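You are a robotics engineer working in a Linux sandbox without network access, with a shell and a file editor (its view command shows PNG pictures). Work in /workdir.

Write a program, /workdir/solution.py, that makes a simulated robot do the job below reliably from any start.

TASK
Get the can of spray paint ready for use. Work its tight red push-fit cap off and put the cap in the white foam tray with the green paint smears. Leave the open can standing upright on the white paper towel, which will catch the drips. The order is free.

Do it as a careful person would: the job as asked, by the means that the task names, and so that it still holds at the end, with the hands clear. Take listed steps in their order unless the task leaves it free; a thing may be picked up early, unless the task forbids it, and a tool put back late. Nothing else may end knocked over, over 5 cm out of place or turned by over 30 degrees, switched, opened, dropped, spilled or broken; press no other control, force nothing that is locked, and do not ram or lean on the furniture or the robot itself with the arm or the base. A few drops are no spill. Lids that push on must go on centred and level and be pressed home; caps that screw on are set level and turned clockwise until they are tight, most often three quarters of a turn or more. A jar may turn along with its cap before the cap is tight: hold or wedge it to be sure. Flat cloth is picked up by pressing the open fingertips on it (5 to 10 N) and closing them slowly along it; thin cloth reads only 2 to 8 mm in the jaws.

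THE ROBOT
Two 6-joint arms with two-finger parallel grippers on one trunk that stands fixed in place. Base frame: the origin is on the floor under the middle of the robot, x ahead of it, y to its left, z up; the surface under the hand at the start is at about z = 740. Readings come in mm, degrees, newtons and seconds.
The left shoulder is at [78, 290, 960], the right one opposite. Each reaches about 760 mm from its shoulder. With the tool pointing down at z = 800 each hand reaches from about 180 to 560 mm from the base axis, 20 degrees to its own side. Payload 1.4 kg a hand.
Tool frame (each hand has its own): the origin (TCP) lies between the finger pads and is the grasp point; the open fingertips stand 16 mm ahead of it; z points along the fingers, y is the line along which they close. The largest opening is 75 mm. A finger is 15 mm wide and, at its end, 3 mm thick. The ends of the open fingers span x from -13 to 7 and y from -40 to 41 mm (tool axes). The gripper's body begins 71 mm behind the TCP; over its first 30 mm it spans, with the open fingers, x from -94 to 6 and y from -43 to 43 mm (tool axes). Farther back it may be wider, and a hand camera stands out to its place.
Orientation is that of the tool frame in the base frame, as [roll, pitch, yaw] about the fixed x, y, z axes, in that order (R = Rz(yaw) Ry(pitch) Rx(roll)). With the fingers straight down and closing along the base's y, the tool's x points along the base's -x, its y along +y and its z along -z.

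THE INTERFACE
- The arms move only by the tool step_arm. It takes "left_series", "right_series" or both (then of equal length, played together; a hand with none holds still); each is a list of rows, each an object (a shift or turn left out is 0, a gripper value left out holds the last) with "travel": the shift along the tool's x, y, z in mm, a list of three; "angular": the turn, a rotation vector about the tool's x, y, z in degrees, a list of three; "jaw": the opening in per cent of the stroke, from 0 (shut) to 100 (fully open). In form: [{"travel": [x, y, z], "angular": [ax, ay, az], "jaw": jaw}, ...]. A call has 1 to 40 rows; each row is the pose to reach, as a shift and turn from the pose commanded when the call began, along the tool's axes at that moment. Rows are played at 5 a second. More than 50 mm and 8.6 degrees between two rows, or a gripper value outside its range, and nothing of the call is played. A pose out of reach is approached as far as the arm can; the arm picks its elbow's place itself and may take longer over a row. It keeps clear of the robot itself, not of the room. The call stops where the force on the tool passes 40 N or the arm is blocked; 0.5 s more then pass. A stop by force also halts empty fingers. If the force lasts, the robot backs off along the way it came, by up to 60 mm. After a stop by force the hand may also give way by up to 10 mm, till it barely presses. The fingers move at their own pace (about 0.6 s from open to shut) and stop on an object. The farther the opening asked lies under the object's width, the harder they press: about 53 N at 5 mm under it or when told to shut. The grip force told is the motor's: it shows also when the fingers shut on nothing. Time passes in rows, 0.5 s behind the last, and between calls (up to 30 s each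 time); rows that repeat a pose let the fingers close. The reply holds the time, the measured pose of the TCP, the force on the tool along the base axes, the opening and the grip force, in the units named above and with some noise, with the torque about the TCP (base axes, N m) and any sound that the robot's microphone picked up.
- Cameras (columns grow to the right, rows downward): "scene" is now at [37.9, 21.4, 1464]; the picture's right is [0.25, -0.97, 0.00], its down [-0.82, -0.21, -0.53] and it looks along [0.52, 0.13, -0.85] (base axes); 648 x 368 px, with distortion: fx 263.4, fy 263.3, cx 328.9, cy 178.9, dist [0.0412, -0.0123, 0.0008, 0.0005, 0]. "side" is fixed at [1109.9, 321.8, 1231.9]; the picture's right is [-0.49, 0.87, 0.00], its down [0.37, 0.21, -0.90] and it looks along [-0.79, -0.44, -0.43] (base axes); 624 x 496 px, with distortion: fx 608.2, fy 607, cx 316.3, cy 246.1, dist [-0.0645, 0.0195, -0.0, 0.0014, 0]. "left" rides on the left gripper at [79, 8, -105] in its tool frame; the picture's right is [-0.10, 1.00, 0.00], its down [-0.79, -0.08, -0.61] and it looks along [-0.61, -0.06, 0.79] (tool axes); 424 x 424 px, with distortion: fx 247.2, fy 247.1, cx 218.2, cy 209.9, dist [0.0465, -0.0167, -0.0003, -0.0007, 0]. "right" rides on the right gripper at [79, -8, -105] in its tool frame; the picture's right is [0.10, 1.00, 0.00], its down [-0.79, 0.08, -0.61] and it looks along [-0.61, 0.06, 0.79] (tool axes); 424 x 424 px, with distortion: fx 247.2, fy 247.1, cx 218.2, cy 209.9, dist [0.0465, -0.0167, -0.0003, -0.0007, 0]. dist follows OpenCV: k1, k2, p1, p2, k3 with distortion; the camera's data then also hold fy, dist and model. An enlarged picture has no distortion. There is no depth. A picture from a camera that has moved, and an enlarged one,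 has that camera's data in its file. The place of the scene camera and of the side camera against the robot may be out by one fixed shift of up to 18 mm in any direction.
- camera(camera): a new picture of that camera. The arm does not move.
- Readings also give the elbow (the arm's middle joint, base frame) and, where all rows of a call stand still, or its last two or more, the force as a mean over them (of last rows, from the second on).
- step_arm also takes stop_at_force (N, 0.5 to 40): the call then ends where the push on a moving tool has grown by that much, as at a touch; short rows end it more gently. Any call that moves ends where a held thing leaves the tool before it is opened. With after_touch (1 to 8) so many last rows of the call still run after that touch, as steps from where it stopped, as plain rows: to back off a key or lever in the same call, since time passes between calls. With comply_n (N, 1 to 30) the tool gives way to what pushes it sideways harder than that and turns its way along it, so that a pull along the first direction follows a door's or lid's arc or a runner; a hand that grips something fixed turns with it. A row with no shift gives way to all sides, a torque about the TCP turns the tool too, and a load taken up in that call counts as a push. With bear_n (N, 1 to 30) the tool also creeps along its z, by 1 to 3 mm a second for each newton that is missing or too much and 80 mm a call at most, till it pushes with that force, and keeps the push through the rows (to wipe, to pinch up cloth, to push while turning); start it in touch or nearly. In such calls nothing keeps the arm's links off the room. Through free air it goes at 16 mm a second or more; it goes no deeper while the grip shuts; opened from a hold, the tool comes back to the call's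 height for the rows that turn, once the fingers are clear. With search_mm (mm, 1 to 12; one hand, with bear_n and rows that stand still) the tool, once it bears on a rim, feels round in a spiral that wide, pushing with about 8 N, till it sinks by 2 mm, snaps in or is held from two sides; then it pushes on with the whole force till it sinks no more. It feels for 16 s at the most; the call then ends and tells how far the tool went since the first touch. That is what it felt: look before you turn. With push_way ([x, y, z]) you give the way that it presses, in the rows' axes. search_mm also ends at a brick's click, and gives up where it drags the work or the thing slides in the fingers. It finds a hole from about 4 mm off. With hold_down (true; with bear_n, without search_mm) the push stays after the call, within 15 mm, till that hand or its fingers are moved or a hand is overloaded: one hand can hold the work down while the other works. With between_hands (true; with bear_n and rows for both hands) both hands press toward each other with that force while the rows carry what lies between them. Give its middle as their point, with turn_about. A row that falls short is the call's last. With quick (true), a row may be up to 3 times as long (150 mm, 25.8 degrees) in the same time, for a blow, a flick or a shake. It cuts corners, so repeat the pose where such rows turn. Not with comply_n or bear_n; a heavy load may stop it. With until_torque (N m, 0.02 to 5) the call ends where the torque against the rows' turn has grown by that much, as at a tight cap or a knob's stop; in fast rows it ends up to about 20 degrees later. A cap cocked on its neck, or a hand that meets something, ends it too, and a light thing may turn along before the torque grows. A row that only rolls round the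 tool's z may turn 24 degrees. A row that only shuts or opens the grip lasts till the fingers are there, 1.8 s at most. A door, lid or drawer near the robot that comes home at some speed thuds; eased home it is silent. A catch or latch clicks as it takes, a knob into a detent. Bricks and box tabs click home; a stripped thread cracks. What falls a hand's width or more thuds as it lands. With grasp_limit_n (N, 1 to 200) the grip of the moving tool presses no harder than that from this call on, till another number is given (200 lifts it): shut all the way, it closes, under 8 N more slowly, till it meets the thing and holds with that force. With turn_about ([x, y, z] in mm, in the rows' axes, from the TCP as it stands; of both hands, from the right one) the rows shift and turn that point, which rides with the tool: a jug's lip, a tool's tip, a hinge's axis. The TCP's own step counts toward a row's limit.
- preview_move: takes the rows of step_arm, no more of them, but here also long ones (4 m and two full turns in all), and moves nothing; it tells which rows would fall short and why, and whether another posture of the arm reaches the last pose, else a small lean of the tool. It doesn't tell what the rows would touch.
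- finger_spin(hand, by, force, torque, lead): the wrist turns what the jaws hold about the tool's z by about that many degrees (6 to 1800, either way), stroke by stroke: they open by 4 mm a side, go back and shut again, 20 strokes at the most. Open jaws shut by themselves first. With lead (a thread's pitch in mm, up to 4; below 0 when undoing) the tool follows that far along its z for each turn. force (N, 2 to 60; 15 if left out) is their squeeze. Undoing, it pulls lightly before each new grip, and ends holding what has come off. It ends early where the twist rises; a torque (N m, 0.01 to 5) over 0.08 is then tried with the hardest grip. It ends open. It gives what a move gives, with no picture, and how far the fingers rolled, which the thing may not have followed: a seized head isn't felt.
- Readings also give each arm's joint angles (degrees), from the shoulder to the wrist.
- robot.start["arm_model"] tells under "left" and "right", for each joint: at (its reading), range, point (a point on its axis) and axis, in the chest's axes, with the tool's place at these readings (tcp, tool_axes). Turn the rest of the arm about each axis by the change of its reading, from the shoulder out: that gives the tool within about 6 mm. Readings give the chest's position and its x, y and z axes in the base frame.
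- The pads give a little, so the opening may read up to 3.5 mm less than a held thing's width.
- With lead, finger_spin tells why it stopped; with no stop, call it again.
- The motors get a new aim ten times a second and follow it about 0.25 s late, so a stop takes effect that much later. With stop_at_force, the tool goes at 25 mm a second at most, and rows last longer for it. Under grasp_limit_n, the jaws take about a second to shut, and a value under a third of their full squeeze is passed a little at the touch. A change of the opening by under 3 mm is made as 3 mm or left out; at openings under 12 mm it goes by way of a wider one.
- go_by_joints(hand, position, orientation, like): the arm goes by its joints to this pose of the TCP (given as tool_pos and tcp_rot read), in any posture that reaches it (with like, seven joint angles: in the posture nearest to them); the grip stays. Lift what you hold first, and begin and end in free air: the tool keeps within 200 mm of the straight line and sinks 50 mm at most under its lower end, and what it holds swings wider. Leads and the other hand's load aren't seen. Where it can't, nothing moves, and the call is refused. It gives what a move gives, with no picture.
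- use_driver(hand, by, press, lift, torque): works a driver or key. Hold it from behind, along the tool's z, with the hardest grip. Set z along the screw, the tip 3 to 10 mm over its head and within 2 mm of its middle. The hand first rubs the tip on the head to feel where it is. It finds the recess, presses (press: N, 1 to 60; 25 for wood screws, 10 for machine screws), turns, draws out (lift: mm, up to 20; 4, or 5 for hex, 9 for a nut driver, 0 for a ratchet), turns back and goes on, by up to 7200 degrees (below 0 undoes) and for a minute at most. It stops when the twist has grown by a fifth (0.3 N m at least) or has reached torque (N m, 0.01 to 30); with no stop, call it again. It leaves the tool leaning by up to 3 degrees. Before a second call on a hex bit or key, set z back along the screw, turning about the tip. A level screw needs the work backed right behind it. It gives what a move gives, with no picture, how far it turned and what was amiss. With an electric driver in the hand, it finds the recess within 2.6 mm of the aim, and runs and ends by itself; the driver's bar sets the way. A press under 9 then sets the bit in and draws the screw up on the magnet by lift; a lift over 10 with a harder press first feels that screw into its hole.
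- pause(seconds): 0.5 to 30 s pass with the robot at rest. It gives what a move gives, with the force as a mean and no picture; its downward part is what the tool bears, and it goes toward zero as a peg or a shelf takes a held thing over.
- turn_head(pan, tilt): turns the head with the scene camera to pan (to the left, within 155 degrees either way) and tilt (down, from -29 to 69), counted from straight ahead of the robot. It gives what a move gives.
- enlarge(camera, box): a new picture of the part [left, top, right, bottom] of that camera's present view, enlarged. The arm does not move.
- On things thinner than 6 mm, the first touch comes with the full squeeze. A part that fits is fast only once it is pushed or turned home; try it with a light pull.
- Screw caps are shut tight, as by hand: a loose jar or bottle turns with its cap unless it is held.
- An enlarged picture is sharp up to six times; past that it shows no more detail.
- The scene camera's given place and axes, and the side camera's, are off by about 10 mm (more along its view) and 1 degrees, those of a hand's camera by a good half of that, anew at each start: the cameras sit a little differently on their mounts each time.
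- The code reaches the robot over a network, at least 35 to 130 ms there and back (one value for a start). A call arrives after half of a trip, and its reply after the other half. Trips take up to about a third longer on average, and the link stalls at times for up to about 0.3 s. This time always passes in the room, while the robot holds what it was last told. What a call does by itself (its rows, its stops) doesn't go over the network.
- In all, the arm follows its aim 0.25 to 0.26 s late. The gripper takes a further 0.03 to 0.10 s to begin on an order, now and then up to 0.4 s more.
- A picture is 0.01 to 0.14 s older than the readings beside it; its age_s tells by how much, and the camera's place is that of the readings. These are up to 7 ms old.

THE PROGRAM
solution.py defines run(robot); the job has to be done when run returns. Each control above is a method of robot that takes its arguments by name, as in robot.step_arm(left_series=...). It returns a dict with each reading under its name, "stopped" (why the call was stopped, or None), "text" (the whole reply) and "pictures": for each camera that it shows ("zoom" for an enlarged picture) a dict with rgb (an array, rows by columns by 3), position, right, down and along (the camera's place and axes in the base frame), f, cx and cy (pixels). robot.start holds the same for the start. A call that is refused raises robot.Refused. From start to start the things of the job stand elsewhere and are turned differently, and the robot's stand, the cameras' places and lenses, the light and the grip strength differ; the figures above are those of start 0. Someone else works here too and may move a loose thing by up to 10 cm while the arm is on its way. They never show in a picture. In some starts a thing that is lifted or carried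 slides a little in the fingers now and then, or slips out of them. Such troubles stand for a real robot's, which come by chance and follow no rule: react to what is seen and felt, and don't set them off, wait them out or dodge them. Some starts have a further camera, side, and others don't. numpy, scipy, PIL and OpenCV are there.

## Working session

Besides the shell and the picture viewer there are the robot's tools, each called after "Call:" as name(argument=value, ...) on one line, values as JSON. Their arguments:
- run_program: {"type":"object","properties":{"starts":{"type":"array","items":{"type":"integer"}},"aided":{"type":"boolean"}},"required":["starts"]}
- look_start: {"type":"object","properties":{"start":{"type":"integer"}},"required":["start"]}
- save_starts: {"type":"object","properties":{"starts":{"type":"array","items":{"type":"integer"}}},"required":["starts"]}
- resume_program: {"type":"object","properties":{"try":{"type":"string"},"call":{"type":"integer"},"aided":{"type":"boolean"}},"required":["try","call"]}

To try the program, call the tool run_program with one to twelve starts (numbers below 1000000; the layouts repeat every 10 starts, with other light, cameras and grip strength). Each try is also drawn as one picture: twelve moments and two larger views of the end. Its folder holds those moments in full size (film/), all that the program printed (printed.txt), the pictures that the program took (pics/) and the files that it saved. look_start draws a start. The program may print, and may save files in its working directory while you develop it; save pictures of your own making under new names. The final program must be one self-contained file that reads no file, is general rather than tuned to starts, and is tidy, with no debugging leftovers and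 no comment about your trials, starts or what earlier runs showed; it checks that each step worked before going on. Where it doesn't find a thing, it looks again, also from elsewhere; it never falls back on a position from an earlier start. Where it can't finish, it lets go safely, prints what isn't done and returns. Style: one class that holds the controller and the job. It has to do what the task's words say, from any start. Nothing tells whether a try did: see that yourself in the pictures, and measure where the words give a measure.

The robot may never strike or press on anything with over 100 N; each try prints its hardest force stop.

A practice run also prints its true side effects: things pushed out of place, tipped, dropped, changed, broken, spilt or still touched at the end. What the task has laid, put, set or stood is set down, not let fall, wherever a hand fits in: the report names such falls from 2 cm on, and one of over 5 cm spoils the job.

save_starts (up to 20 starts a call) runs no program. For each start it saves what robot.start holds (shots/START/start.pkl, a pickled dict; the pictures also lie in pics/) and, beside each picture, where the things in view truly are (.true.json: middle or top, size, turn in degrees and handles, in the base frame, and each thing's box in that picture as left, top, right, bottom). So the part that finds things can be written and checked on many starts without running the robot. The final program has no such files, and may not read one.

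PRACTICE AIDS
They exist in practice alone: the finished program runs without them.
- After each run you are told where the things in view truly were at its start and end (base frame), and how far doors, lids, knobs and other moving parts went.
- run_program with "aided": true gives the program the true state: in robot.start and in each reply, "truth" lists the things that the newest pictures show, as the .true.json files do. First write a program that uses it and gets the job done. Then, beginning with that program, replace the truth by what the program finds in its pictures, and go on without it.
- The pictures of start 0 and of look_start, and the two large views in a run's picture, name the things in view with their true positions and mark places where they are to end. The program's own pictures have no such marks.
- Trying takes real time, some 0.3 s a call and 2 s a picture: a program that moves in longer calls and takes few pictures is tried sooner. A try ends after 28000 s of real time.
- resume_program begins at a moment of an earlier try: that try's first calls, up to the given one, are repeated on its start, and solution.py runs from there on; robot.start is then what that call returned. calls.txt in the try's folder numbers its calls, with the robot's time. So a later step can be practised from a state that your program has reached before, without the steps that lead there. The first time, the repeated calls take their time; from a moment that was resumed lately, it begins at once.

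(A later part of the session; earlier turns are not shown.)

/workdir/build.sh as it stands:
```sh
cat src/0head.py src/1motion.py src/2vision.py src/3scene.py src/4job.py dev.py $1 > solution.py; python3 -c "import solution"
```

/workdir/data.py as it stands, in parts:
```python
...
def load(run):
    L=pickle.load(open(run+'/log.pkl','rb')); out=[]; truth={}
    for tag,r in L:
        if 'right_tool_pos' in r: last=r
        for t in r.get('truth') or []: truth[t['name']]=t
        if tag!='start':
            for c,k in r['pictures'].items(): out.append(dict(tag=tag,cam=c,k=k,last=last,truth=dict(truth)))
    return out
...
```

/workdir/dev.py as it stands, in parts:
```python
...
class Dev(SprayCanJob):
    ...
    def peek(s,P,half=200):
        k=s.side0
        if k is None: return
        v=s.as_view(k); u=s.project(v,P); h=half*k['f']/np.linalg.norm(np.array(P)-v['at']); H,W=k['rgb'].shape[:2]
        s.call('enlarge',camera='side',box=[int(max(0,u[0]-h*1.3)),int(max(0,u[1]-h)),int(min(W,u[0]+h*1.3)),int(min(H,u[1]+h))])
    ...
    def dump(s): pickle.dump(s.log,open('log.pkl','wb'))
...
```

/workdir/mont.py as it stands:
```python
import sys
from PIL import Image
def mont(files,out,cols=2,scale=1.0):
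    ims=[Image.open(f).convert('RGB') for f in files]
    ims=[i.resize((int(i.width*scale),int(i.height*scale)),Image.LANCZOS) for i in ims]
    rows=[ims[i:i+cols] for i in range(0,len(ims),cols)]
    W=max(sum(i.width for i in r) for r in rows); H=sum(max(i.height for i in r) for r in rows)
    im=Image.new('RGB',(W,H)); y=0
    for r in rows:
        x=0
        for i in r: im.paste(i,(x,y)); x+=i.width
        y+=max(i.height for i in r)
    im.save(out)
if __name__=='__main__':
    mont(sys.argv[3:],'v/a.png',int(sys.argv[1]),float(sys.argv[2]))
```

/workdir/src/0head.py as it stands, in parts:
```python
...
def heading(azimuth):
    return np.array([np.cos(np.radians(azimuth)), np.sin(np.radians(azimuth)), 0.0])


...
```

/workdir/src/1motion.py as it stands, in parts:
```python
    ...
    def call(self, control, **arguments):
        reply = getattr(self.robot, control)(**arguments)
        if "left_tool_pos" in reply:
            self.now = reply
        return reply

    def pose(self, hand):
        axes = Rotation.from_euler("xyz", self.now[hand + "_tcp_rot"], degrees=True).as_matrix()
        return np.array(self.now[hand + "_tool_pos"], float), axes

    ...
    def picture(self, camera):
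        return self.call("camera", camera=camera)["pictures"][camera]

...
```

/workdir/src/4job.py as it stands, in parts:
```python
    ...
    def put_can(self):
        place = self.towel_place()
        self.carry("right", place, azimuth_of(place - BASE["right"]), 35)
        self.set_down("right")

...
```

```bash
cd /workdir; cut -c1-230 runs/005_start1/dev.txt | sed -e "s/'//g" | awk 'NR<=175' | sed -n '1,200p' | grep -v "^   # tray\|^   # towel" | tail -n +8 | cut -c1-200
```

```text
6 survey turn_head None [(y can, [553, 120, 830], 0), ( tray, [305, -135, 751], 0), (towel, [659, -88, 742], None)]
7 survey camera scene [(y can, [553, 120, 830], 0), ( tray, [305, -135, 751], 0), (towel, [659, -88, 742], None)]
8 survey/find_red enlarge scene [(y can, [553, 120, 830], 0), ( tray, [305, -135, 751], 0), (towel, [659, -88, 742], None)]
   # [{part: capped, foot: [561.9, 130.7, 740.0], axis: [0.0, -0.0, 1.0], quality: 0.9}, {part: open, foot: [561.8, 130.6, 740.0], axis: [0.0, -0.0, 1.0], quality: 0.73}, {part: cap, foot: [674.8, 151
   # spot [490.0, 39.0, 740.0]
9 move_can/take t 13.8 | R [399.2  -7.8 963.9] [ 179.   65. -140.] F[-1. -2. -2.] g75.0/0 
10 move_can/take camera right [(y can, [553, 120, 830], 0), ( tray, [305, -135, 751], 0), (towel, [659, -88, 742], None), (lid, [553, 120, 913], 0)]
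   # fit 210 [545.0, 141.0, 870.7] [1.2, -5.0] 0.98
11 move_can/take t 16.9 | R [444.2  48.5 924.2] [ 162.   77. -156.] F[-5. -5.  3.] g75.0/0 
12 move_can/take camera right [(y can, [553, 120, 830], 0), ( tray, [305, -135, 751], 0), (towel, [659, -88, 742], None), (lid, [553, 120, 913], 0)]
   # fit 135 [547.4, 137.2, 870.9] [-0.8, -7.2] 0.92
13 move_can/take t 19.6 | R [483.2  82.6 886.9] [133.  83. 174.] F[-5. -4.  4.] g75.0/0 
14 move_can/take camera right [(y can, [553, 120, 830], 0), ( tray, [305, -135, 751], 0), (towel, [659, -88, 742], None), (lid, [553, 120, 913], 0)]
   # fit 85 [544.1, 126.9, 866.3] [0.1, -5.0] 0.93
15 move_can/take t 22.0 | R [505.5  96.8 874.2] [ 144.   83. -175.] F[-4. -2. -0.] g75.0/0 
16 move_can/take camera right [(y can, [553, 120, 830], 0), ( tray, [305, -135, 751], 0), (towel, [659, -88, 742], None), (lid, [553, 120, 913], 0)]
   # fit 50 [547.4, 122.2, 865.7] [0.5, -4.6] 0.92
17 move_can/take t 24.1 | R [526. 104. 865.] [ 151.   82. -168.] F[-4. -3.  3.] g75.0/0 
18 move_can/take t 25.7 | R [547.8 122.3 865.7] [ 153.   82. -166.] F[-5. -3.  4.] g75.0/0 
   # left over [0.0, 0.2, -0.4]
19 move_can/take/set_jaw/set_jaw t 27.1 | R [548.1 121.9 865.9] [ 153.   82. -166.] F[-4. -4.  2.] g65.1/50 
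20 move_can/take/set_jaw enlarge side [(y can, [551, 122, 830], 0), ( tray, [305, -135, 751], 0), (towel, [659, -88, 742], None), (lid, [551, 122, 913], 0)]
21 move_can/carry t 28.8 | R [544.9 119.  869. ] [ 160.   79. -159.] F[ 1.  1. -4.] g65.1/50 
22 move_can/carry t 30.2 | R [541.6 116.4 871.5] [ 164.   77. -156.] F[ 4.  4. -8.] g65.1/50 
23 move_can/carry t 31.6 | R [544.8 117.5 883.4] [ 160.   79. -159.] F[ 3.  3. -4.] g65.1/50 
24 move_can/carry t 33.7 | R [479.   33.  892.3] [ 151.   82. -170.] F[ 5.  4. -8.] g65.1/50 
25 move_can/carry t 34.7 | R [474.5  31.7 900.7] [ 148.   82. -173.] F[  6.   4. -11.] g65.1/50 
26 move_can/set_down t 35.9 | R [475.9  30.6 902.5] [ 145.   83. -176.] F[ 0.  1. -2.] g65.1/50 
27 move_can/set_down t 37.1 | R [475.4  30.3 894.9] [ 146.   83. -175.] F[-0.  1. -1.] g65.1/49 
28 move_can/set_down t 38.3 | R [474.9  29.8 882.9] [ 148.   82. -173.] F[-3. -2. -1.] g65.1/50 
29 move_can/set_down t 39.5 | R [474.5  31.7 874.3] [ 149.   82. -172.] F[-4. -4.  2.] g65.1/50 
30 move_can/set_down t 40.6 | R [475.8  30.7 867.3] [ 148.   82. -173.] F[-3. -2. -2.] g65.1/50 
31 move_can/set_down t 41.8 | R [478.2  32.5 867.6] [ 142.   84. -180.] F[-3. -1.  1.] g65.1/50 
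32 move_can/set_down t 43.0 | R [480.5  34.5 868. ] [132.  85. 171.] F[-3. -2.  1.] g65.1/50 
33 move_can/set_down t 44.2 | R [483.4  36.5 868.3] [118.  86. 156.] F[-2. -2.  2.] g65.1/50 
   # down 25.0 True
34 move_can/set_down t 45.6 | R [482.2  36.4 869. ] [135.  84. 174.] F[ 4.  2. -8.] g65.1/50 
35 move_can/set_down/set_jaw/set_jaw t 47.0 | R [485.6  38.2 890. ] [ 96.  86. 135.] F[-0. -0. -4.] g75.0/0 
36 move_can/set_down/set_jaw enlarge side [(y can, [491, 39, 830], 0), ( tray, [305, -135, 751], 0), (towel, [659, -88, 742], None), (lid, [491, 39, 913], 0)]
37 park t 49.2 | R [419.8 -13.4 918. ] [ 79.  86. 118.] F[ 3.  4. -5.] g75.0/0 
38 park t 50.6 | R [417.  -16.9 997.9] [ 93.  86. 132.] F[ 0. -0. -4.] g75.0/0 
39 park t 55.2 | R [ 280.8 -427.  1031. ] [179.  10. 160.] F[-2.  3. -4.] g75.0/0 
40 survey turn_head None [(y can, [491, 39, 830], 0), ( tray, [305, -135, 751], 0), (towel, [659, -88, 742], None)]
41 survey camera scene [(y can, [491, 39, 830], 0), ( tray, [305, -135, 751], 0), (towel, [659, -88, 742], None)]
42 survey/find_red enlarge scene [(y can, [491, 39, 830], 0), ( tray, [305, -135, 751], 0), (towel, [659, -88, 742], None)]
   # [{part: capped, foot: [497.0, 49.3, 740.0], axis: [0.0, -0.0, 1.0], quality: 0.86}, {part: open, foot: [495.9, 49.2, 740.0], axis: [0.0, -0.0, 1.0], quality: 0.55}, {part: cap, foot: [594.2, 52.5
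   # spot [496.0, 48.0, 740.0]
43 uncap/take t 64.5 | R [ 480.  -173.9  961.9] [179.  64. -91.] F[-9.  2. -2.] g75.0/0 
44 uncap/take camera right [(y can, [491, 39, 830], 0), ( tray, [305, -135, 751], 0), (towel, [659, -88, 742], None), (lid, [491, 39, 913], 0)]
   # fit 210 [497.4, 64.3, 867.3] [0.1, -9.5] 0.94
45 uncap/take t 68.1 | R [502.1 -78.6 904.8] [-172.   84.  -82.] F[-2. -2.  2.] g75.0/0 
46 uncap/take camera right [(y can, [491, 39, 830], 0), ( tray, [305, -135, 751], 0), (towel, [659, -88, 742], None), (lid, [491, 39, 913], 0)]
   # fit 135 [469.5, 39.2, 858.8] [1.8, -6.0] 0.93
47 uncap/take t 70.7 | R [466.8 -44.7 872. ] [ 152.   86. -118.] F[-1. -2.  3.] g75.0/0 
48 uncap/take camera right [(y can, [491, 39, 830], 0), ( tray, [305, -135, 751], 0), (towel, [659, -88, 742], None), (lid, [491, 39, 913], 0)]
   # fit 85 [471.0, 37.3, 854.6] [0.8, -4.7] 0.93
49 uncap/take t 73.0 | R [468.7 -14.6 854.1] [ 163.   84. -107.] F[-4. -2.  4.] g75.0/0 
50 uncap/take camera right [(y can, [491, 39, 830], 0), ( tray, [305, -135, 751], 0), (towel, [659, -88, 742], None), (lid, [491, 39, 913], 0)]
   # fit 50 [473.9, 35.5, 854.8] [0.9, -4.5] 0.89
51 uncap/take t 75.2 | R [473.9   6.5 854.2] [174.  84. -95.] F[-3. -2.  3.] g75.0/0 
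52 uncap/take t 76.7 | R [473.7  35.5 852.3] [ 170.   84. -100.] F[-7. -4.  3.] g75.0/0 
   # left over [-2.5, -0.1, -0.2]
53 uncap/take/set_jaw/set_jaw t 78.1 | R [476.2  35.7 853.2] [ 171.   84. -100.] F[-3. -1.  2.] g64.6/50 
54 uncap/take/set_jaw enlarge side [(y can, [489, 39, 830], 0), ( tray, [305, -135, 751], 0), (towel, [659, -88, 742], None), (lid, [488, 40, 913], 0)]
55 uncap/take t 82.4 | L [ 459.5  290.4 1029.9] [-174.   42.  113.] F[-6. -2. -3.] g75.0/0  left hand out of reach, approached as far as the arm can:row 18 (row 18: joint 4 at its end (1 is at the sho
56 uncap/take camera left [(y can, [489, 39, 830], 0), ( tray, [305, -135, 751], 0), (towel, [659, -88, 742], None), (lid, [488, 40, 913], 0)]
   # fit 210 [494.3, 41.1, 913.4] [3.3, 1.4] 0.92
57 uncap/take t 86.0 | L [495.6 176.7 967. ] [-175.   50.   94.] F[-7. -1. -2.] g75.0/0 
58 uncap/take camera left [(y can, [489, 39, 830], 0), ( tray, [305, -135, 751], 0), (towel, [659, -88, 742], None), (lid, [489, 40, 913], 0)]
   # fit 135 [487.2, 39.0, 915.0] [3.9, 0.3] 0.97
59 uncap/take t 88.8 | L [491.8 119.  931.9] [-173.   49.   95.] F[9. 2. 2.] g75.0/0 
60 uncap/take camera left [(y can, [489, 39, 830], 0), ( tray, [305, -135, 751], 0), (towel, [659, -88, 742], None), (lid, [489, 40, 913], 0)]
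   # fit 85 [487.1, 39.4, 917.4] [3.7, 0.6] 0.98
61 uncap/take t 91.1 | L [488.7  89.4 922.4] [-175.   48.   94.] F[4. 0. 2.] g75.0/0 
62 uncap/take camera left [(y can, [489, 39, 830], 0), ( tray, [305, -135, 751], 0), (towel, [659, -88, 742], None), (lid, [489, 40, 913], 0)]
   # fit 50 [486.4, 39.8, 918.5] [3.6, 0.7] 0.95
63 uncap/take t 93.4 | L [484.5  70.1 919.4] [-174.   48.   94.] F[4. 0. 0.] g75.0/0 
64 uncap/take t 95.0 | L [484.7  40.1 923.8] [-176.   49.   93.] F[-8.  4. -2.] g75.0/0 
65 uncap/take t 96.0 | L [486.5  38.9 919.1] [-175.   48.   94.] F[ 1.  1. -0.] g75.0/0 
   # left over [1.0, -0.0, -0.3]
66 uncap/take/set_jaw/set_jaw t 97.3 | L [485.   39.  918.9] [-174.   48.   94.] F[2. 1. 1.] g63.9/50 
67 uncap/take/set_jaw enlarge side [(y can, [489, 39, 830], 0), ( tray, [305, -135, 751], 0), (towel, [659, -88, 742], None), (lid, [489, 40, 913], 0)]
   # offsets [-14.5, -8.5, 13.7] {right: [-23.1, -13.7, 14.8], left: [-10.6, -9.5, 0.5]}
68 uncap t 98.6 | L [487.7  39.1 924.6] [-175.   48.   94.] F[-4.  2. -2.] g63.9/50 | R [477.8  37.  852.8] [ 170.   84. -100.] F[-3. -2.  3.] g64.6/50  heard:pop
   # pull 0 5.9
69 uncap t 99.8 | L [488.4  39.2 935.3] [-175.   48.   94.] F[-5.  1. -2.] g63.9/50 | R [477.7  37.4 852.1] [ 169.   85. -101.] F[-4. -3.  5.] g64.6/50 
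   # pull 1 17.3
70 uncap t 101.0 | L [487.6  39.1 943.2] [-175.   48.   94.] F[-9.  2. -3.] g63.9/50 | R [477.5  38.2 851.9] [ 170.   85. -100.] F[-3. -2.  6.] g64.6/50 
   # pull 2 25.4
71 uncap t 102.6 | L [488.3  38.6 984.6] [-176.   48.   93.] F[-8.  2. -3.] g63.9/50 
72 uncap t 104.7 | L [512.  127.  981.3] [-175.   48.   94.] F[-8. -1. -3.] g63.9/49 
73 put_can/carry t 106.3 | R [472.9  35.1 856.5] [ 155.   82. -116.] F[ 3.  1. -5.] g64.6/50 
74 put_can/carry t 107.9 | R [471.3  34.9 869.2] [ 147.   82. -124.] F[ 1.  1. -6.] g64.6/50 
75 put_can/carry t 109.3 | R [475.9  38.  888.9] [ 162.   84. -108.] F[ 5.  2. -8.] g64.6/50 
76 put_can/carry t 113.3 | R [650.3 -84.2 896.1] [ 165.   84. -174.] F[-6. -2. -2.] g64.6/50 
77 put_can/carry t 114.3 | R [652.4 -88.5 883.5] [ 168.   84. -172.] F[-2. -1. -2.] g64.6/50 
78 put_can/carry t 115.2 | R [654.6 -89.3 888.2] [ 168.   85. -172.] F[-2. -0. -3.] g64.6/50 
79 put_can/set_down t 116.4 | R [653.9 -88.5 880.5] [ 169.   85. -172.] F[-4. -2. -0.] g64.6/49 
80 put_can/set_down t 117.6 | R [654.7 -89.  873.2] [ 168.   85. -172.] F[-5. -2. -0.] g64.6/50 
81 put_can/set_down t 118.8 | R [655.  -88.3 864.9] [ 169.   85. -171.] F[-5. -2. -1.] g64.6/50 
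82 put_can/set_down t 120.0 | R [656.3 -88.1 859. ] [ 168.   85. -172.] F[-4. -2. -1.] g64.6/50 
83 put_can/set_down t 121.2 | R [659.3 -87.1 858.2] [ 165.   86. -175.] F[-7. -2.  2.] g64.6/50 
84 put_can/set_down t 122.3 | R [663.  -85.6 858.2] [156.  88. 176.] F[-5. -3.  1.] g64.6/50 
85 put_can/set_down t 123.5 | R [664.7 -84.9 858.6] [138.  88. 158.] F[-5. -2.  2.] g64.6/50 
   # down 23.6 True
86 put_can/set_down t 124.9 | R [663.9 -86.2 860.4] [155.  88. 175.] F[ 9.  4. -9.] g64.6/50 
87 put_can/set_down/set_jaw/set_jaw t 126.5 | R [666.4 -84.1 878. ] [46. 89. 66.] F[ 2. -0. -3.] g74.5/0 
88 put_can/set_down/set_jaw enlarge side [(y can, [687, -125, 773], 90), ( tray, [305, -135, 751], 0), (towel, [652, -89, 743], None), (lid, [516, 125, 977], 1)]
89 put_cap/park t 128.8 | R [ 587.1 -112.9  908.8] [22. 88. 42.] F[ 4.  1. -3.] g74.5/0 
90 put_cap/park t 130.3 | R [ 585.5 -113.2  997. ] [36. 88. 56.] F[-1.  1. -2.] g74.5/0 
91 put_cap/park t 134.7 | R [ 279.2 -426.3 1036.6] [179.  11. 160.] F[-1.  2. -0.] g74.5/0 
92 put_cap/carry t 139.1 | L [239.1 -29.  980.7] [-175.   47.  124.] F[ 0.  2. -1.] g63.9/50 
93 put_cap/carry t 141.5 | L [238.3 -32.5 886.7] [-175.   48.  125.] F[1. 0. 2.] g63.9/50 
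94 put_cap/carry t 142.5 | L [238.1 -31.3 881.4] [-175.   48.  125.] F[ 1. -0.  2.] g63.9/50 
95 put_cap camera left [(y can, [687, -125, 773], 90), ( tray, [305, -135, 751], 0), (towel, [652, -89, 743], None), (lid, [241, -26, 872], 2)]
96 put_cap/carry t 144.8 | L [ 298.1 -133.4  880.5] [-175.   48.  125.] F[-4.  7. -1.] g63.9/50 
97 put_cap/carry t 146.5 | L [ 300.6 -135.2  816.9] [-175.   48.  124.] F[-4.  2.  3.] g63.9/50 
98 put_cap camera left [(y can, [687, -125, 773], 90), ( tray, [305, -135, 751], 0), (towel, [652, -89, 743], None), (lid, [304, -130, 806], 2)]
99 put_cap camera scene [(y can, [687, -125, 773], 90), ( tray, [305, -135, 751], 0), (towel, [652, -89, 743], None), (lid, [304, -130, 806], 2)]
100 put_cap/set_down t 147.9 | L [ 299.8 -133.6  807.5] [-175.   47.  124.] F[-0.  2.  2.] g63.9/50 
101 put_cap/set_down t 149.1 | L [ 300.4 -135.2  801.3] [-175.   48.  124.] F[-1.  1.  2.] g63.9/50 
102 put_cap/set_down t 150.2 | L [ 301.3 -135.8  794. ] [-175.   48.  124.] F[-0. -1.  2.] g63.9/50 
103 put_cap/set_down t 151.4 | L [ 300.6 -134.2  784.5] [-175.   48.  124.] F[-1. -1.  2.] g63.9/50 
104 put_cap/set_down t 152.6 | L [ 302.1 -137.1  781.1] [-175.   49.  124.] F[-2.  1.  3.] g63.9/50 
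105 put_cap/set_down t 153.8 | L [ 303.6 -143.1  780.7] [-174.   50.  124.] F[-2.  5.  7.] g63.9/50 
106 put_cap/set_down t 155.0 | L [ 307.  -146.7  781. ] [-174.   52.  125.] F[-3.  3.  7.] g63.9/50 
   # down 20.5 True
107 put_cap/set_down t 156.4 | L [ 305.9 -143.9  781.6] [-174.   50.  124.] F[ 0. -0. -1.] g63.9/50 
108 put_cap/set_down/set_jaw/set_jaw t 157.8 | L [ 302.5 -137.6  775.9] [-175.   48.  124.] F[-0.  0. -1.] g75.0/0 
109 put_cap/set_down/set_jaw enlarge side [(y can, [687, -125, 773], 90), ( tray, [309, -144, 751], 0), (towel, [652, -89, 743], None), (lid, [309, -139, 770], 0)]
110 park t 160.0 | L [272.1 -77.6 835.7] [-175.   48.  124.] F[ 1. -4. -3.] g75.0/0 
111 park t 162.0 | L [272.2 -74.2 993.4] [-175.   47.  124.] F[ 0. -0. -2.] g75.0/0 
112 park t 166.4 | L [ 279.5  427.3 1032.9] [-179.   10. -160.] F[-4. -3. -4.] g75.0/0 
113 survey turn_head None [(y can, [687, -125, 773], 90), ( tray, [309, -144, 751], 0), (towel, [652, -89, 743], None), (lid, [309, -139, 770], 0)]
114 survey camera scene [(y can, [687, -125, 773], 90), ( tray, [309, -144, 751], 0), (towel, [652, -89, 743], None), (lid, [309, -139, 770], 0)]
115 survey/find_red enlarge scene [(y can, [687, -125, 773], 90), ( tray, [309, -144, 751], 0), (towel, [652, -89, 743], None), (lid, [309, -139, 770], 0)]
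   # [{part: capped, foot: [247.2, -107.5, 740.0], axis: [0.0, 0.0, 1.0], quality: 0.24}, {part: open, foot: [291.7, -122.7, 740.0], axis: [-0.0, -0.0, 1.0], quality: 0.23}, {part: cap, foot: [312.4, 
116 survey/find_red enlarge scene [(y can, [687, -125, 773], 90), ( tray, [309, -144, 751], 0), (towel, [652, -89, 743], None), (lid, [309, -139, 770], 0)]
   # [{part: capped, foot: [501.2, -106.6, 740.0], axis: [0.0, 0.0, 1.0], quality: 0.23}, {part: open, foot: [601.8, -106.3, 740.0], axis: [0.0, 0.0, 1.0], quality: 0.18}, {part: cap, foot: [644.4, -1
117 survey turn_head None [(y can, [687, -125, 773], 90), ( tray, [309, -144, 751], 0), (towel, [652, -89, 743], None), (lid, [309, -139, 770], 0)]
118 survey camera scene [(y can, [687, -125, 773], 90), ( tray, [309, -144, 751], 0), (towel, [652, -89, 743], None), (lid, [309, -139, 770], 0)]
119 survey/find_red enlarge scene [(y can, [687, -125, 773], 90), ( tray, [309, -144, 751], 0), (towel, [652, -89, 743], None), (lid, [309, -139, 770], 0)]
   # [{part: capped, foot: [256.2, -112.7, 740.0], axis: [0.0, 0.0, 1.0], quality: 0.28}, {part: open, foot: [300.6, -119.0, 740.0], axis: [-0.0, -0.0, 1.0], quality: 0.3}, {part: cap, foot: [315.8, -
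120 survey/find_red enlarge scene [(y can, [687, -125, 773], 90), ( tray, [309, -144, 751], 0), (towel, [652, -89, 743], None), (lid, [309, -139, 770], 0)]
   # [{part: capped, foot: [507.5, -112.8, 740.0], axis: [0.0, 0.0, 1.0], quality: 0.17}, {part: open, foot: [608.5, -110.9, 740.0], axis: [-0.0, -0.0, 1.0], quality: 0.19}, {part: cap, foot: [656.8, 
121 survey turn_head None [(y can, [687, -125, 773], 90), ( tray, [309, -144, 751], 0), (towel, [652, -89, 743], None), (lid, [309, -139, 770], 0)]
122 survey camera scene [(y can, [687, -125, 773], 90), ( tray, [309, -144, 751], 0), (towel, [652, -89, 743], None), (lid, [309, -139, 770], 0)]
123 survey/find_red enlarge scene [(y can, [687, -125, 773], 90), ( tray, [309, -144, 751], 0), (towel, [652, -89, 743], None), (lid, [309, -139, 770], 0)]
   # [{part: capped, foot: [245.9, -103.2, 740.0], axis: [-0.0, -0.0, 1.0], quality: 0.25}, {part: open, foot: [279.3, -116.9, 740.0], axis: [-0.0, -0.0, 1.0], quality: 0.25}, {part: cap, foot: [310.1
124 survey/find_red enlarge scene [(y can, [687, -125, 773], 90), ( tray, [309, -144, 751], 0), (towel, [652, -89, 743], None), (lid, [309, -139, 770], 0)]
   # [{part: capped, foot: [492.7, -102.0, 740.0], axis: [-0.0, -0.0, 1.0], quality: 0.23}, {part: open, foot: [595.6, -102.7, 740.0], axis: [0.0, 0.0, 1.0], quality: 0.22}, {part: cap, foot: [642.3, 
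   # SETBACK cant find the can
125 survey turn_head None [(y can, [687, -125, 773], 90), ( tray, [309, -144, 751], 0), (towel, [652, -89, 743], None), (lid, [309, -139, 770], 0)]
126 survey camera scene [(y can, [687, -125, 773], 90), ( tray, [309, -144, 751], 0), (towel, [652, -89, 743], None), (lid, [309, -139, 770], 0)]
127 survey/find_red enlarge scene [(y can, [687, -125, 773], 90), ( tray, [309, -144, 751], 0), (towel, [652, -89, 743], None), (lid, [309, -139, 770], 0)]
   # [{part: capped, foot: [246.7, -107.2, 740.0], axis: [0.0, 0.0, 1.0], quality: 0.24}, {part: open, foot: [291.3, -122.6, 740.0], axis: [-0.0, -0.0, 1.0], quality: 0.24}, {part: cap, foot: [312.4, 
128 survey/find_red enlarge scene [(y can, [687, -125, 773], 90), ( tray, [309, -144, 751], 0), (towel, [652, -89, 743], None), (lid, [309, -139, 770], 0)]
   # [{part: capped, foot: [500.8, -106.5, 740.0], axis: [0.0, 0.0, 1.0], quality: 0.23}, {part: open, foot: [601.9, -107.4, 740.0], axis: [-0.0, 0.0, 1.0], quality: 0.22}, {part: cap, foot: [643.8, -
```

View /workdir/runs/005_start1/film.png

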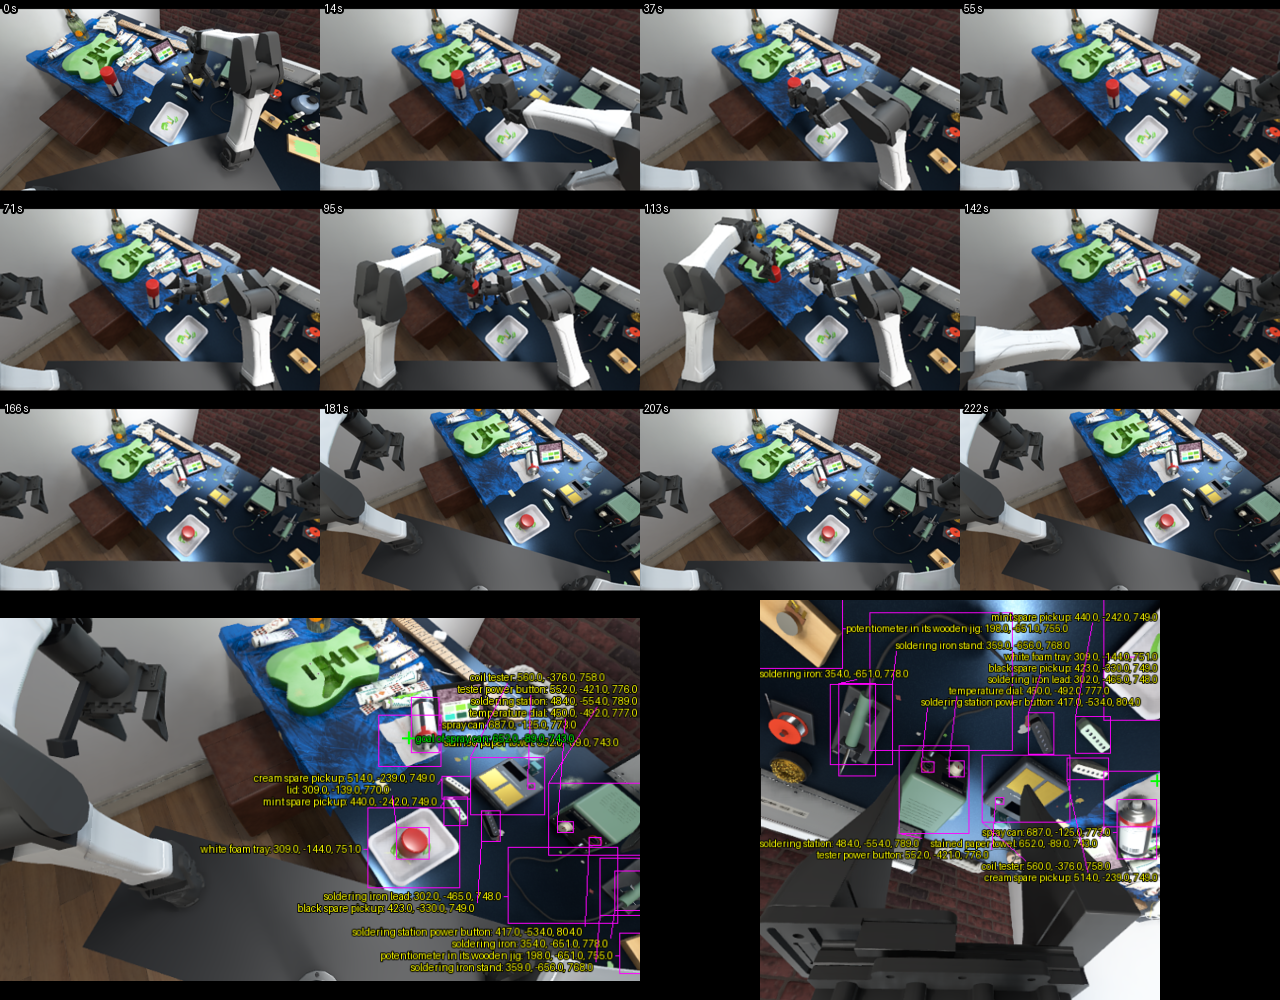

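```bash
cd /workdir; sed -n 64,90p runs/005_start1/calls.txt | cut -c1-150; cat > e4.py <<'E'
import pickle
def run(robot):
    J=Dev(robot); J.side0=pickle.load(open('/workdir/shots/1/start.pkl','rb'))['pictures']['side'] if False else J.picture('side')
    orig=J.move
    def mv(*a,**k):
        r=orig(*a,**k); J.peek(J.pose('right')[0]); return r
    J.move=mv
    J.grip={'right':{'height':100,'pitch':10},'left':{'height':30,'pitch':42}}
    J.offset={'right':np.array([-14.5,-8.5,13.7])}; J.load={'left':'cap','right':'can'}
    J.seen={'towel':{'middle':np.array([667,-79,740.]),'axes':np.array([heading(41),heading(131)])}}
    J.peek(J.pose('right')[0])
    try: J.put_can()
    finally: J.dump()
E
sh build.sh e4.py
```

```text
64 95.0 s step_arm
65 96.0 s step_arm
66 97.3 s step_arm
67 97.4 s enlarge
68 98.6 s step_arm
69 99.8 s step_arm
70 101.0 s step_arm
71 102.6 s step_arm
72 104.7 s step_arm
73 106.3 s step_arm
74 107.9 s step_arm
75 109.3 s step_arm
76 113.3 s step_arm
77 114.3 s step_arm
78 115.2 s step_arm
79 116.4 s step_arm
80 117.6 s step_arm
81 118.8 s step_arm
82 120.0 s step_arm
83 121.2 s step_arm
84 122.3 s step_arm
85 123.5 s step_arm
86 124.9 s step_arm
87 126.5 s step_arm
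88 126.6 s enlarge
89 128.8 s step_arm
90 130.3 s step_arm
```

Call:
resume_program(try="runs/005_start1", call=72, aided=true)

```text
start 1: the program ran to its end; ended at 126 s after 28 calls; force stops 0; side effects: spray can/cap is still touched; picture: runs/006_start1/film.png
truly, at the start (base frame, mm): spray can middle [553.0, 120.0, 830.0], turned 101.0 degrees; white foam tray middle [305.0, -135.0, 751.0], turned 135.0 degrees; stained paper towel middle [659.0, -88.0, 742.0], its own corners [[685.0, 14.0, 741.0], [554.0, -101.0, 741.0], [633.0, -191.0, 741.0], [764.0, -75.0, 741.0]], 100% lying open; black spare pickup middle [423.0, -330.0, 749.0], turned -159.0 degrees; mint spare pickup middle [440.0, -242.0, 749.0], turned -141.0 degrees; cream spare pickup middle [514.0, -239.0, 749.0], turned -118.0 degrees; coil tester middle [560.0, -376.0, 758.0], turned -135.0 degrees; tester power button middle [552.0, -421.0, 776.0], slid to -0.0 (shut 0.0, open 2.0); temperature dial middle [450.0, -492.0, 777.0], turned to 135.0 degrees (shut 0.0, open 270.0); soldering iron lead middle [302.0, -465.0, 748.0]; 9 V cell middle [608.0, -424.0, 773.0], turned -135.0 degrees; soldering station middle [484.0, -554.0, 789.0], turned -135.0 degrees; rinsing glass middle [693.0, -438.0, 786.0], turned -135.0 degrees; tablet middle [798.0, -220.0, 780.0], turned -154.0 degrees; potentiometer in its wooden jig middle [198.0, -651.0, 755.0], turned -149.0 degrees; near third tuning key middle [799.0, -349.0, 747.0], turned to -0.0 degrees (shut 0.0, open 360.0)
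truly, at the end (base frame, mm): spray can middle [664.0, -84.0, 830.0], turned 29.0 degrees; white foam tray middle [305.0, -135.0, 751.0], turned 135.0 degrees; stained paper towel middle [658.0, -87.0, 741.0], its own corners [[684.0, 16.0, 742.0], [553.0, -100.0, 744.0], [633.0, -191.0, 741.0], [764.0, -75.0, 741.0]], 100% lying open; lid middle [516.0, 125.0, 977.0], turned 99.0 degrees; large ribbed tube cap middle [753.0, 0.0, 759.0], turned 35.0 degrees; leaf green paint tube middle [808.0, -77.0, 751.0], turned 35.0 degrees; light copper paint tube middle [797.0, -3.0, 771.0], turned 35.0 degrees; small fluted tube cap middle [760.0, 48.0, 763.0], turned 35.0 degrees; turquoise paint tube middle [771.0, 28.0, 747.0], turned -131.0 degrees; small fluted tube cap middle [817.0, -12.0, 753.0], turned -131.0 degrees; small fluted tube cap middle [832.0, -32.0, 754.0], turned 36.0 degrees; tablet middle [798.0, -220.0, 780.0], turned -154.0 degrees; mars black paint tube middle [796.0, 54.0, 757.0], turned -140.0 degrees; pine green paint tube middle [866.0, -78.0, 748.0], turned 36.0 degrees; folded tablet cover middle [797.0, -221.0, 764.0], turned -154.0 degrees; big black-capped titanium white paint tube middle [865.0, -18.0, 765.0], turned -141.0 degrees
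truly, parts that move: tester power button slides from 0 (shut) to 2 (open) mm: -0 at the start, -0 to -0 on the way, -0 at the end; temperature dial turns from 0 (shut) to 270 (open) degrees: 135 at the start, 135 to 135 on the way, 135 at the end; near third tuning key turns from 0 (shut) to 360 (open) degrees: -0 at the start, -0 to -0 on the way, -0 at the end
```

```bash
cd /workdir; sed -e "s/'//g" -e 's/( tray[^)]*), //' runs/006_start1/dev.txt | cut -c1-150 | sed -e 's/, (lid.*//' ; ls runs/006_start1/pics/*zoom.png | tr '\n' ' '; P=runs/005_start1/pics; Z=($(ls runs/006_start1/pics/*zoom.png)); python3 mont.py 3 0.8 $P/067_zoom.png $P/088_zoom.png ${Z[0]} ${Z[4]} ${Z[-2]} ${Z[-1]}
```

```text
1  camera side [(y can, [490, 42, 830], 0), (towel, [659, -88, 742], None)
2  enlarge side [(y can, [490, 42, 830], 0), (towel, [659, -88, 742], None)
3 put_can/carry t 106.5 | R [473.2  34.5 856.2] [ 154.   82. -116.] F[ 4.  1. -4.] g64.6/50 
4 put_can/carry enlarge side [(y can, [484, 38, 831], 3), (towel, [659, -88, 742], None)
5 put_can/carry t 108.2 | R [471.9  35.6 870.3] [ 148.   82. -123.] F[ 1.  0. -7.] g64.6/50 
6 put_can/carry enlarge side [(y can, [483, 38, 844], 4), (towel, [659, -88, 742], None)
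7 put_can/carry t 109.5 | R [475.2  37.6 888.2] [ 160.   84. -110.] F[-3. -2. -5.] g64.6/50 
8 put_can/carry enlarge side [(y can, [487, 42, 862], 1), (towel, [659, -88, 742], None)
9 put_can/carry t 113.5 | R [650.  -82.4 896.5] [ 163.   84. -176.] F[-6. -2. -2.] g64.6/50 
10 put_can/carry enlarge side [(y can, [650, -83, 869], 2), (towel, [659, -88, 742], None)
11 put_can/carry t 114.6 | R [652.2 -85.7 884.2] [ 170.   84. -170.] F[-8. -4.  1.] g64.6/49 
12 put_can/carry enlarge side [(y can, [651, -86, 857], 3), (towel, [659, -88, 742], None)
13 put_can/set_down t 115.9 | R [652.3 -86.8 876.5] [ 169.   84. -171.] F[-5. -2. -1.] g64.6/50 
14 put_can/set_down enlarge side [(y can, [651, -86, 849], 3), (towel, [659, -88, 742], None)
15 put_can/set_down t 117.2 | R [653.6 -86.  868.3] [ 169.   84. -170.] F[-4. -2. -1.] g64.6/50 
16 put_can/set_down enlarge side [(y can, [653, -86, 841], 3), (towel, [659, -88, 742], None)
17 put_can/set_down t 118.4 | R [654.5 -86.5 860.2] [ 169.   84. -170.] F[-5. -2.  0.] g64.6/50 
18 put_can/set_down enlarge side [(y can, [653, -85, 833], 3), (towel, [659, -88, 741], None)
19 put_can/set_down t 119.7 | R [656.4 -85.6 858.4] [ 168.   85. -172.] F[-4. -2.  0.] g64.6/50 
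20 put_can/set_down enlarge side [(y can, [656, -84, 831], 2), (towel, [659, -88, 741], None)
21 put_can/set_down t 121.0 | R [660.  -84.3 857.9] [ 164.   86. -176.] F[-4. -2.  0.] g64.6/51 
22 put_can/set_down enlarge side [(y can, [660, -83, 831], 2), (towel, [659, -87, 741], None)
23 put_can/set_down t 122.2 | R [662.8 -83.9 858.1] [157.  87. 177.] F[-4. -2.  1.] g64.6/50 
24 put_can/set_down enlarge side [(y can, [663, -82, 831], 3), (towel, [659, -88, 741], None)
   # down 21.9 True
25 put_can/set_down t 123.7 | R [662.5 -83.4 859.7] [ 162.   86. -178.] F[ 4.  2. -8.] g64.6/50 
26 put_can/set_down enlarge side [(y can, [662, -82, 831], 2), (towel, [659, -88, 741], None)
27 put_can/set_down/set_jaw/set_jaw t 125.4 | R [665.1 -82.5 875.2] [128.  89. 149.] F[ 2. -0. -4.] g74.5/0 
28 put_can/set_down/set_jaw enlarge side [(y can, [664, -84, 830], 0), (towel, [658, -87, 741], None)
runs/006_start1/pics/091_zoom.png runs/006_start1/pics/094_zoom.png runs/006_start1/pics/096_zoom.png runs/006_start1/pics/098_zoom.png runs/006_start1/pics/101_zoom.png runs/006_start1/pics/103_zoom.png runs/006_start1/pics/105_zoom.png runs/006_start1/pics/107_zoom.png runs/006_start1/pics/109_zoom.png runs/006_start1/pics/112_zoom.png runs/006_start1/pics/114_zoom.png runs/006_start1/pics/116_zoom.png runs/006_start1/pics/118_zoom.png runs/006_start1/pics/120_zoom.png Traceback (most recent call last):
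  File "/workdir/mont.py", line 15, in <module>
    mont(sys.argv[3:],'v/a.png',int(sys.argv[1]),float(sys.argv[2]))
    ~~~~^^^^^^^^^^^^^^^^^^^^^^^^^^^^^^^^^^^^^^^^^^^^^^^^^^^^^^^^^^^^
  File "/workdir/mont.py", line 4, in mont
    ims=[Image.open(f).convert('RGB') for f in files]
         ~~~~~~~~~~^^^
    fp = builtins.open(filename, "rb")
FileNotFoundError: [Errno 2] No such file or directory: 'runs/005_start1/pics/067_zoom.png'
```

View /workdir/v/a.png

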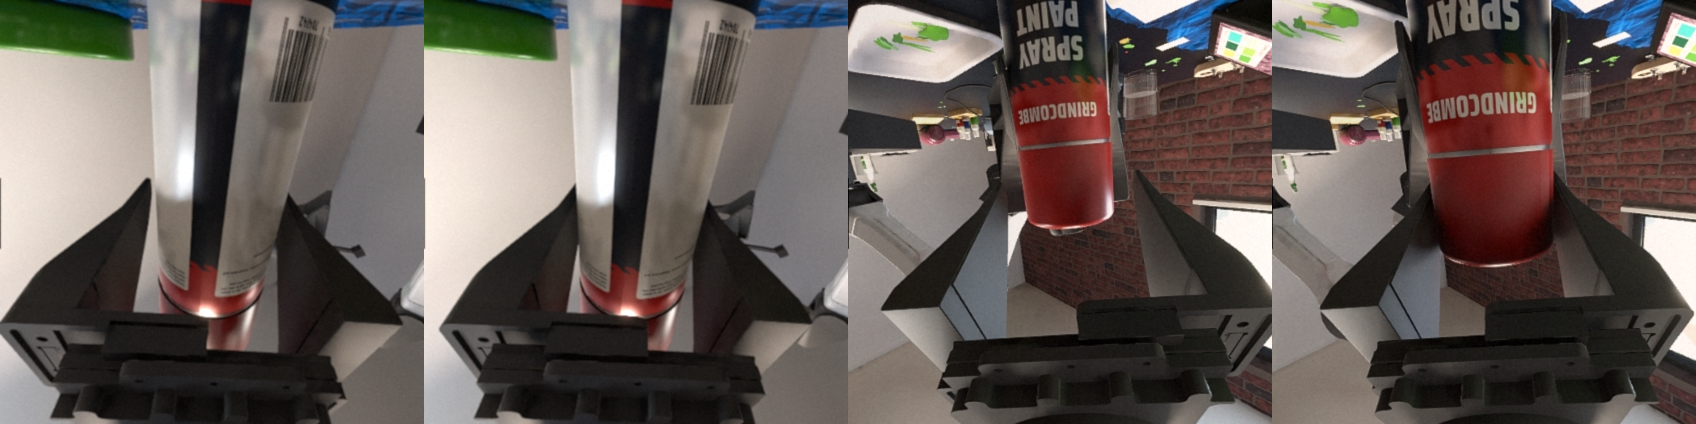

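```bash
cd /workdir; A=($(ls runs/005_start1/pics/*zoom.png)); echo ${A[@]##*/}; Z=($(ls runs/006_start1/pics/*zoom.png)); python3 mont.py 3 0.8 ${A[5]} ${A[6]} ${Z[0]} ${Z[4]} ${Z[-2]} ${Z[-1]}; python3 - <<'E'
import pickle
L=pickle.load(open('/workdir/runs/005_start1/log.pkl','rb'))
for i in(68,86,87): print(L[i][1]['text'][-700:].replace('\n',' | ')); print()
print([t for t in L[88][1]['truth'] if t['name']=='spray can'])
E
```

```text
009_zoom.png 024_zoom.png 043_zoom.png 051_zoom.png 066_zoom.png 082_zoom.png 108_zoom.png 132_zoom.png 139_zoom.png 140_zoom.png 143_zoom.png 144_zoom.png 147_zoom.png 148_zoom.png 151_zoom.png 152_zoom.png 155_zoom.png 156_zoom.png 159_zoom.png 160_zoom.png 163_zoom.png 164_zoom.png 167_zoom.png 168_zoom.png 171_zoom.png 172_zoom.png
ger_gap: 63.9 | left_gripper_force: 50.2 | left_joint angles: [20.9, 40.5, 0.0, 68.3, 52.3, 44.8, -59.7] | left_elbow: [239.0, 232.0, 1161.0] | right_tool_pos: [477.8, 37.0, 852.8] | right_tcp_rot: [170.2, 84.5, -100.1] | right_contact_force: [-3.0, -2.5, 3.1] | right_torque: [-0.18, 0.09, -0.06] | right_finger_gap: 64.6 | right_gripper_force: 50.1 | right_joint angles: [22.8, 50.7, 0.0, 104.6, -51.5, 23.6, -11.7] | right_elbow: [267.0, -212.8, 1127.0] | left joints allow a turn about the tool's z of: [50.0, -180.0] | right joints allow a turn about the tool's z of: [130.0, -100.0] | chest position: [0.2, 0.0, 960.0] | chest axes: [[1.0, 0.0, 0.0], [0.0, 1.0, 0.0], [0.0, 0.0, 1.0]] | head pan, tilt: [-0.1, 55.0] | heard: pop

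ntact_force: [-4.1, 0.1, -2.5] | left_torque: [0.08, -0.04, -0.02] | left_finger_gap: 63.9 | left_gripper_force: 50.0 | left_joint angles: [9.7, 46.7, 0.0, 43.7, 82.0, 42.7, -75.3] | left_elbow: [268.9, 263.8, 1140.9] | right_tool_pos: [663.9, -86.2, 860.4] | right_tcp_rot: [155.4, 87.6, 175.2] | right_contact_force: [9.2, 3.7, -8.8] | right_torque: [0.06, 0.01, -0.03] | right_finger_gap: 64.6 | right_gripper_force: 50.4 | right_joint angles: [19.3, 56.4, 0.0, 97.4, -61.6, 89.5, 1.0] | right_elbow: [286.1, -220.9, 1106.2] | right joints allow a turn about the tool's z of: [110.0, -110.0] | chest position: [0.2, 0.0, 960.0] | chest axes: [[1.0, 0.0, -0.0001], [0.0, 1.0, 0.0], [0.0001, 0.0, 1.0]] | head pan, tilt: [-0.1, 55.0]

5] | left_torque: [0.06, -0.03, 0.04] | left_finger_gap: 63.9 | left_gripper_force: 50.5 | left_joint angles: [9.7, 46.8, 0.0, 43.7, 82.0, 42.7, -75.3] | left_elbow: [268.9, 263.8, 1140.9] | right_tool_pos: [666.4, -84.1, 878.0] | right_tcp_rot: [45.7, 88.7, 65.7] | right_contact_force: [1.7, -0.1, -3.3] | right_mean force: [3.35, 0.99, -4.55] | right_torque: [-0.03, 0.11, 0.01] | right_finger_gap: 74.5 | right_gripper_force: 0.0 | right_joint angles: [19.4, 55.6, 0.0, 97.3, -63.8, 89.5, 0.9] | right_elbow: [283.9, -220.9, 1109.1] | right joints allow a turn about the tool's z of: [110.0, -110.0] | chest position: [0.2, 0.0, 960.0] | chest axes: [[1.0, 0.0, 0.0], [0.0, 1.0, 0.0], [0.0, 0.0, 1.0]] | head pan, tilt: [-0.1, 55.0]

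[{'name': 'spray can', 'centre': [687.0, -125.0, 773.0], 'size': [66.0, 66.0, 179.0], 'yaw': -78.0, 'tilt': 90, 'foot_top_z': [729.0, 818.0]}]
```

View /workdir/v/a.png

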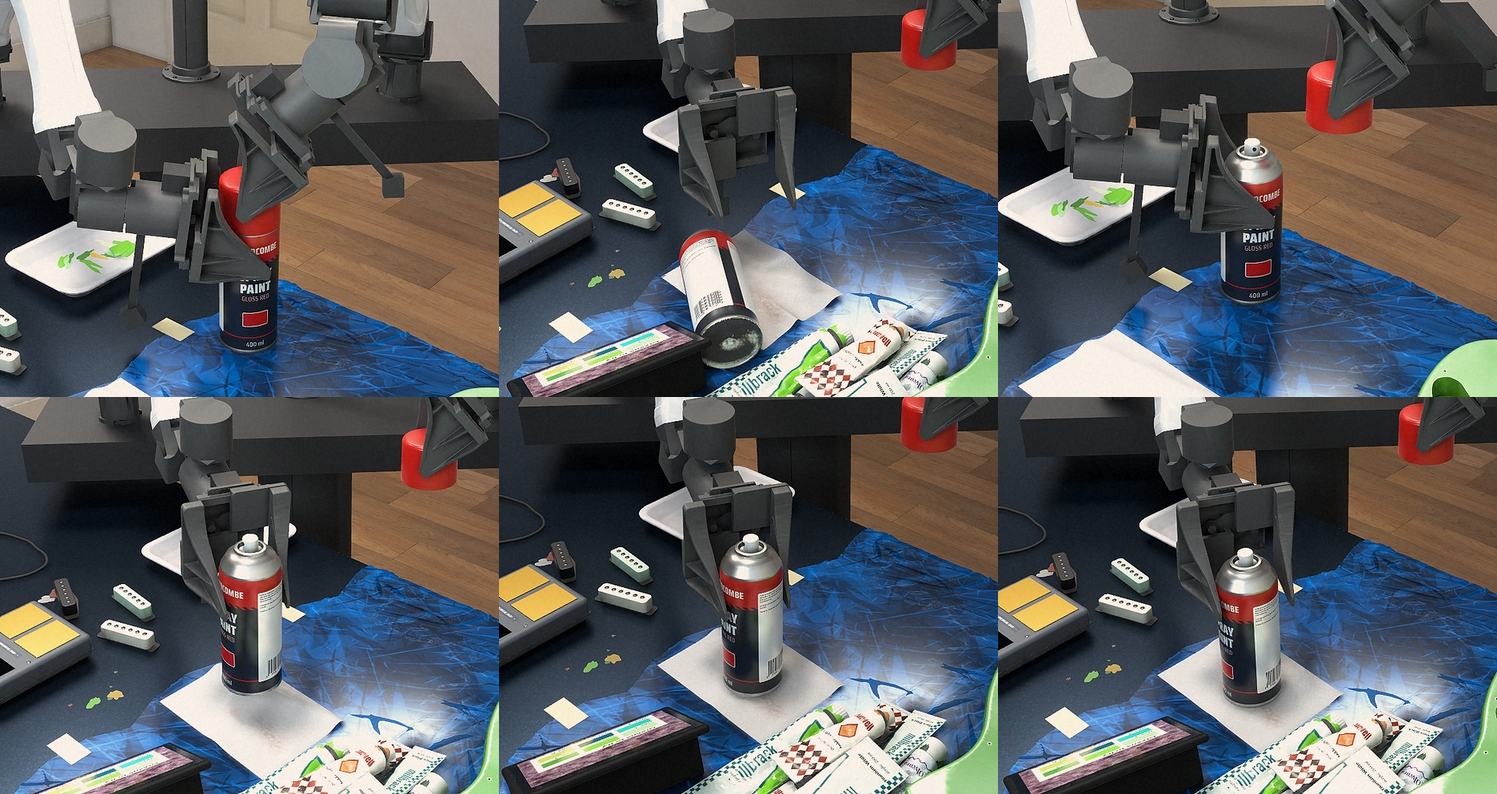

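```bash
cd /workdir; cat > e5.py <<'E'
def run(robot):
    J=Dev(robot); J.side0=J.picture('side'); P=J.pose('right')[0]-[0,0,60]
    J.peek(P,130)
    J.call('step_arm',right_series=[{'jaw':100}])
    for i in range(7): J.peek(P,130)
    J.dump()
E
sh build.sh e5.py
```

```text
(no output)
```

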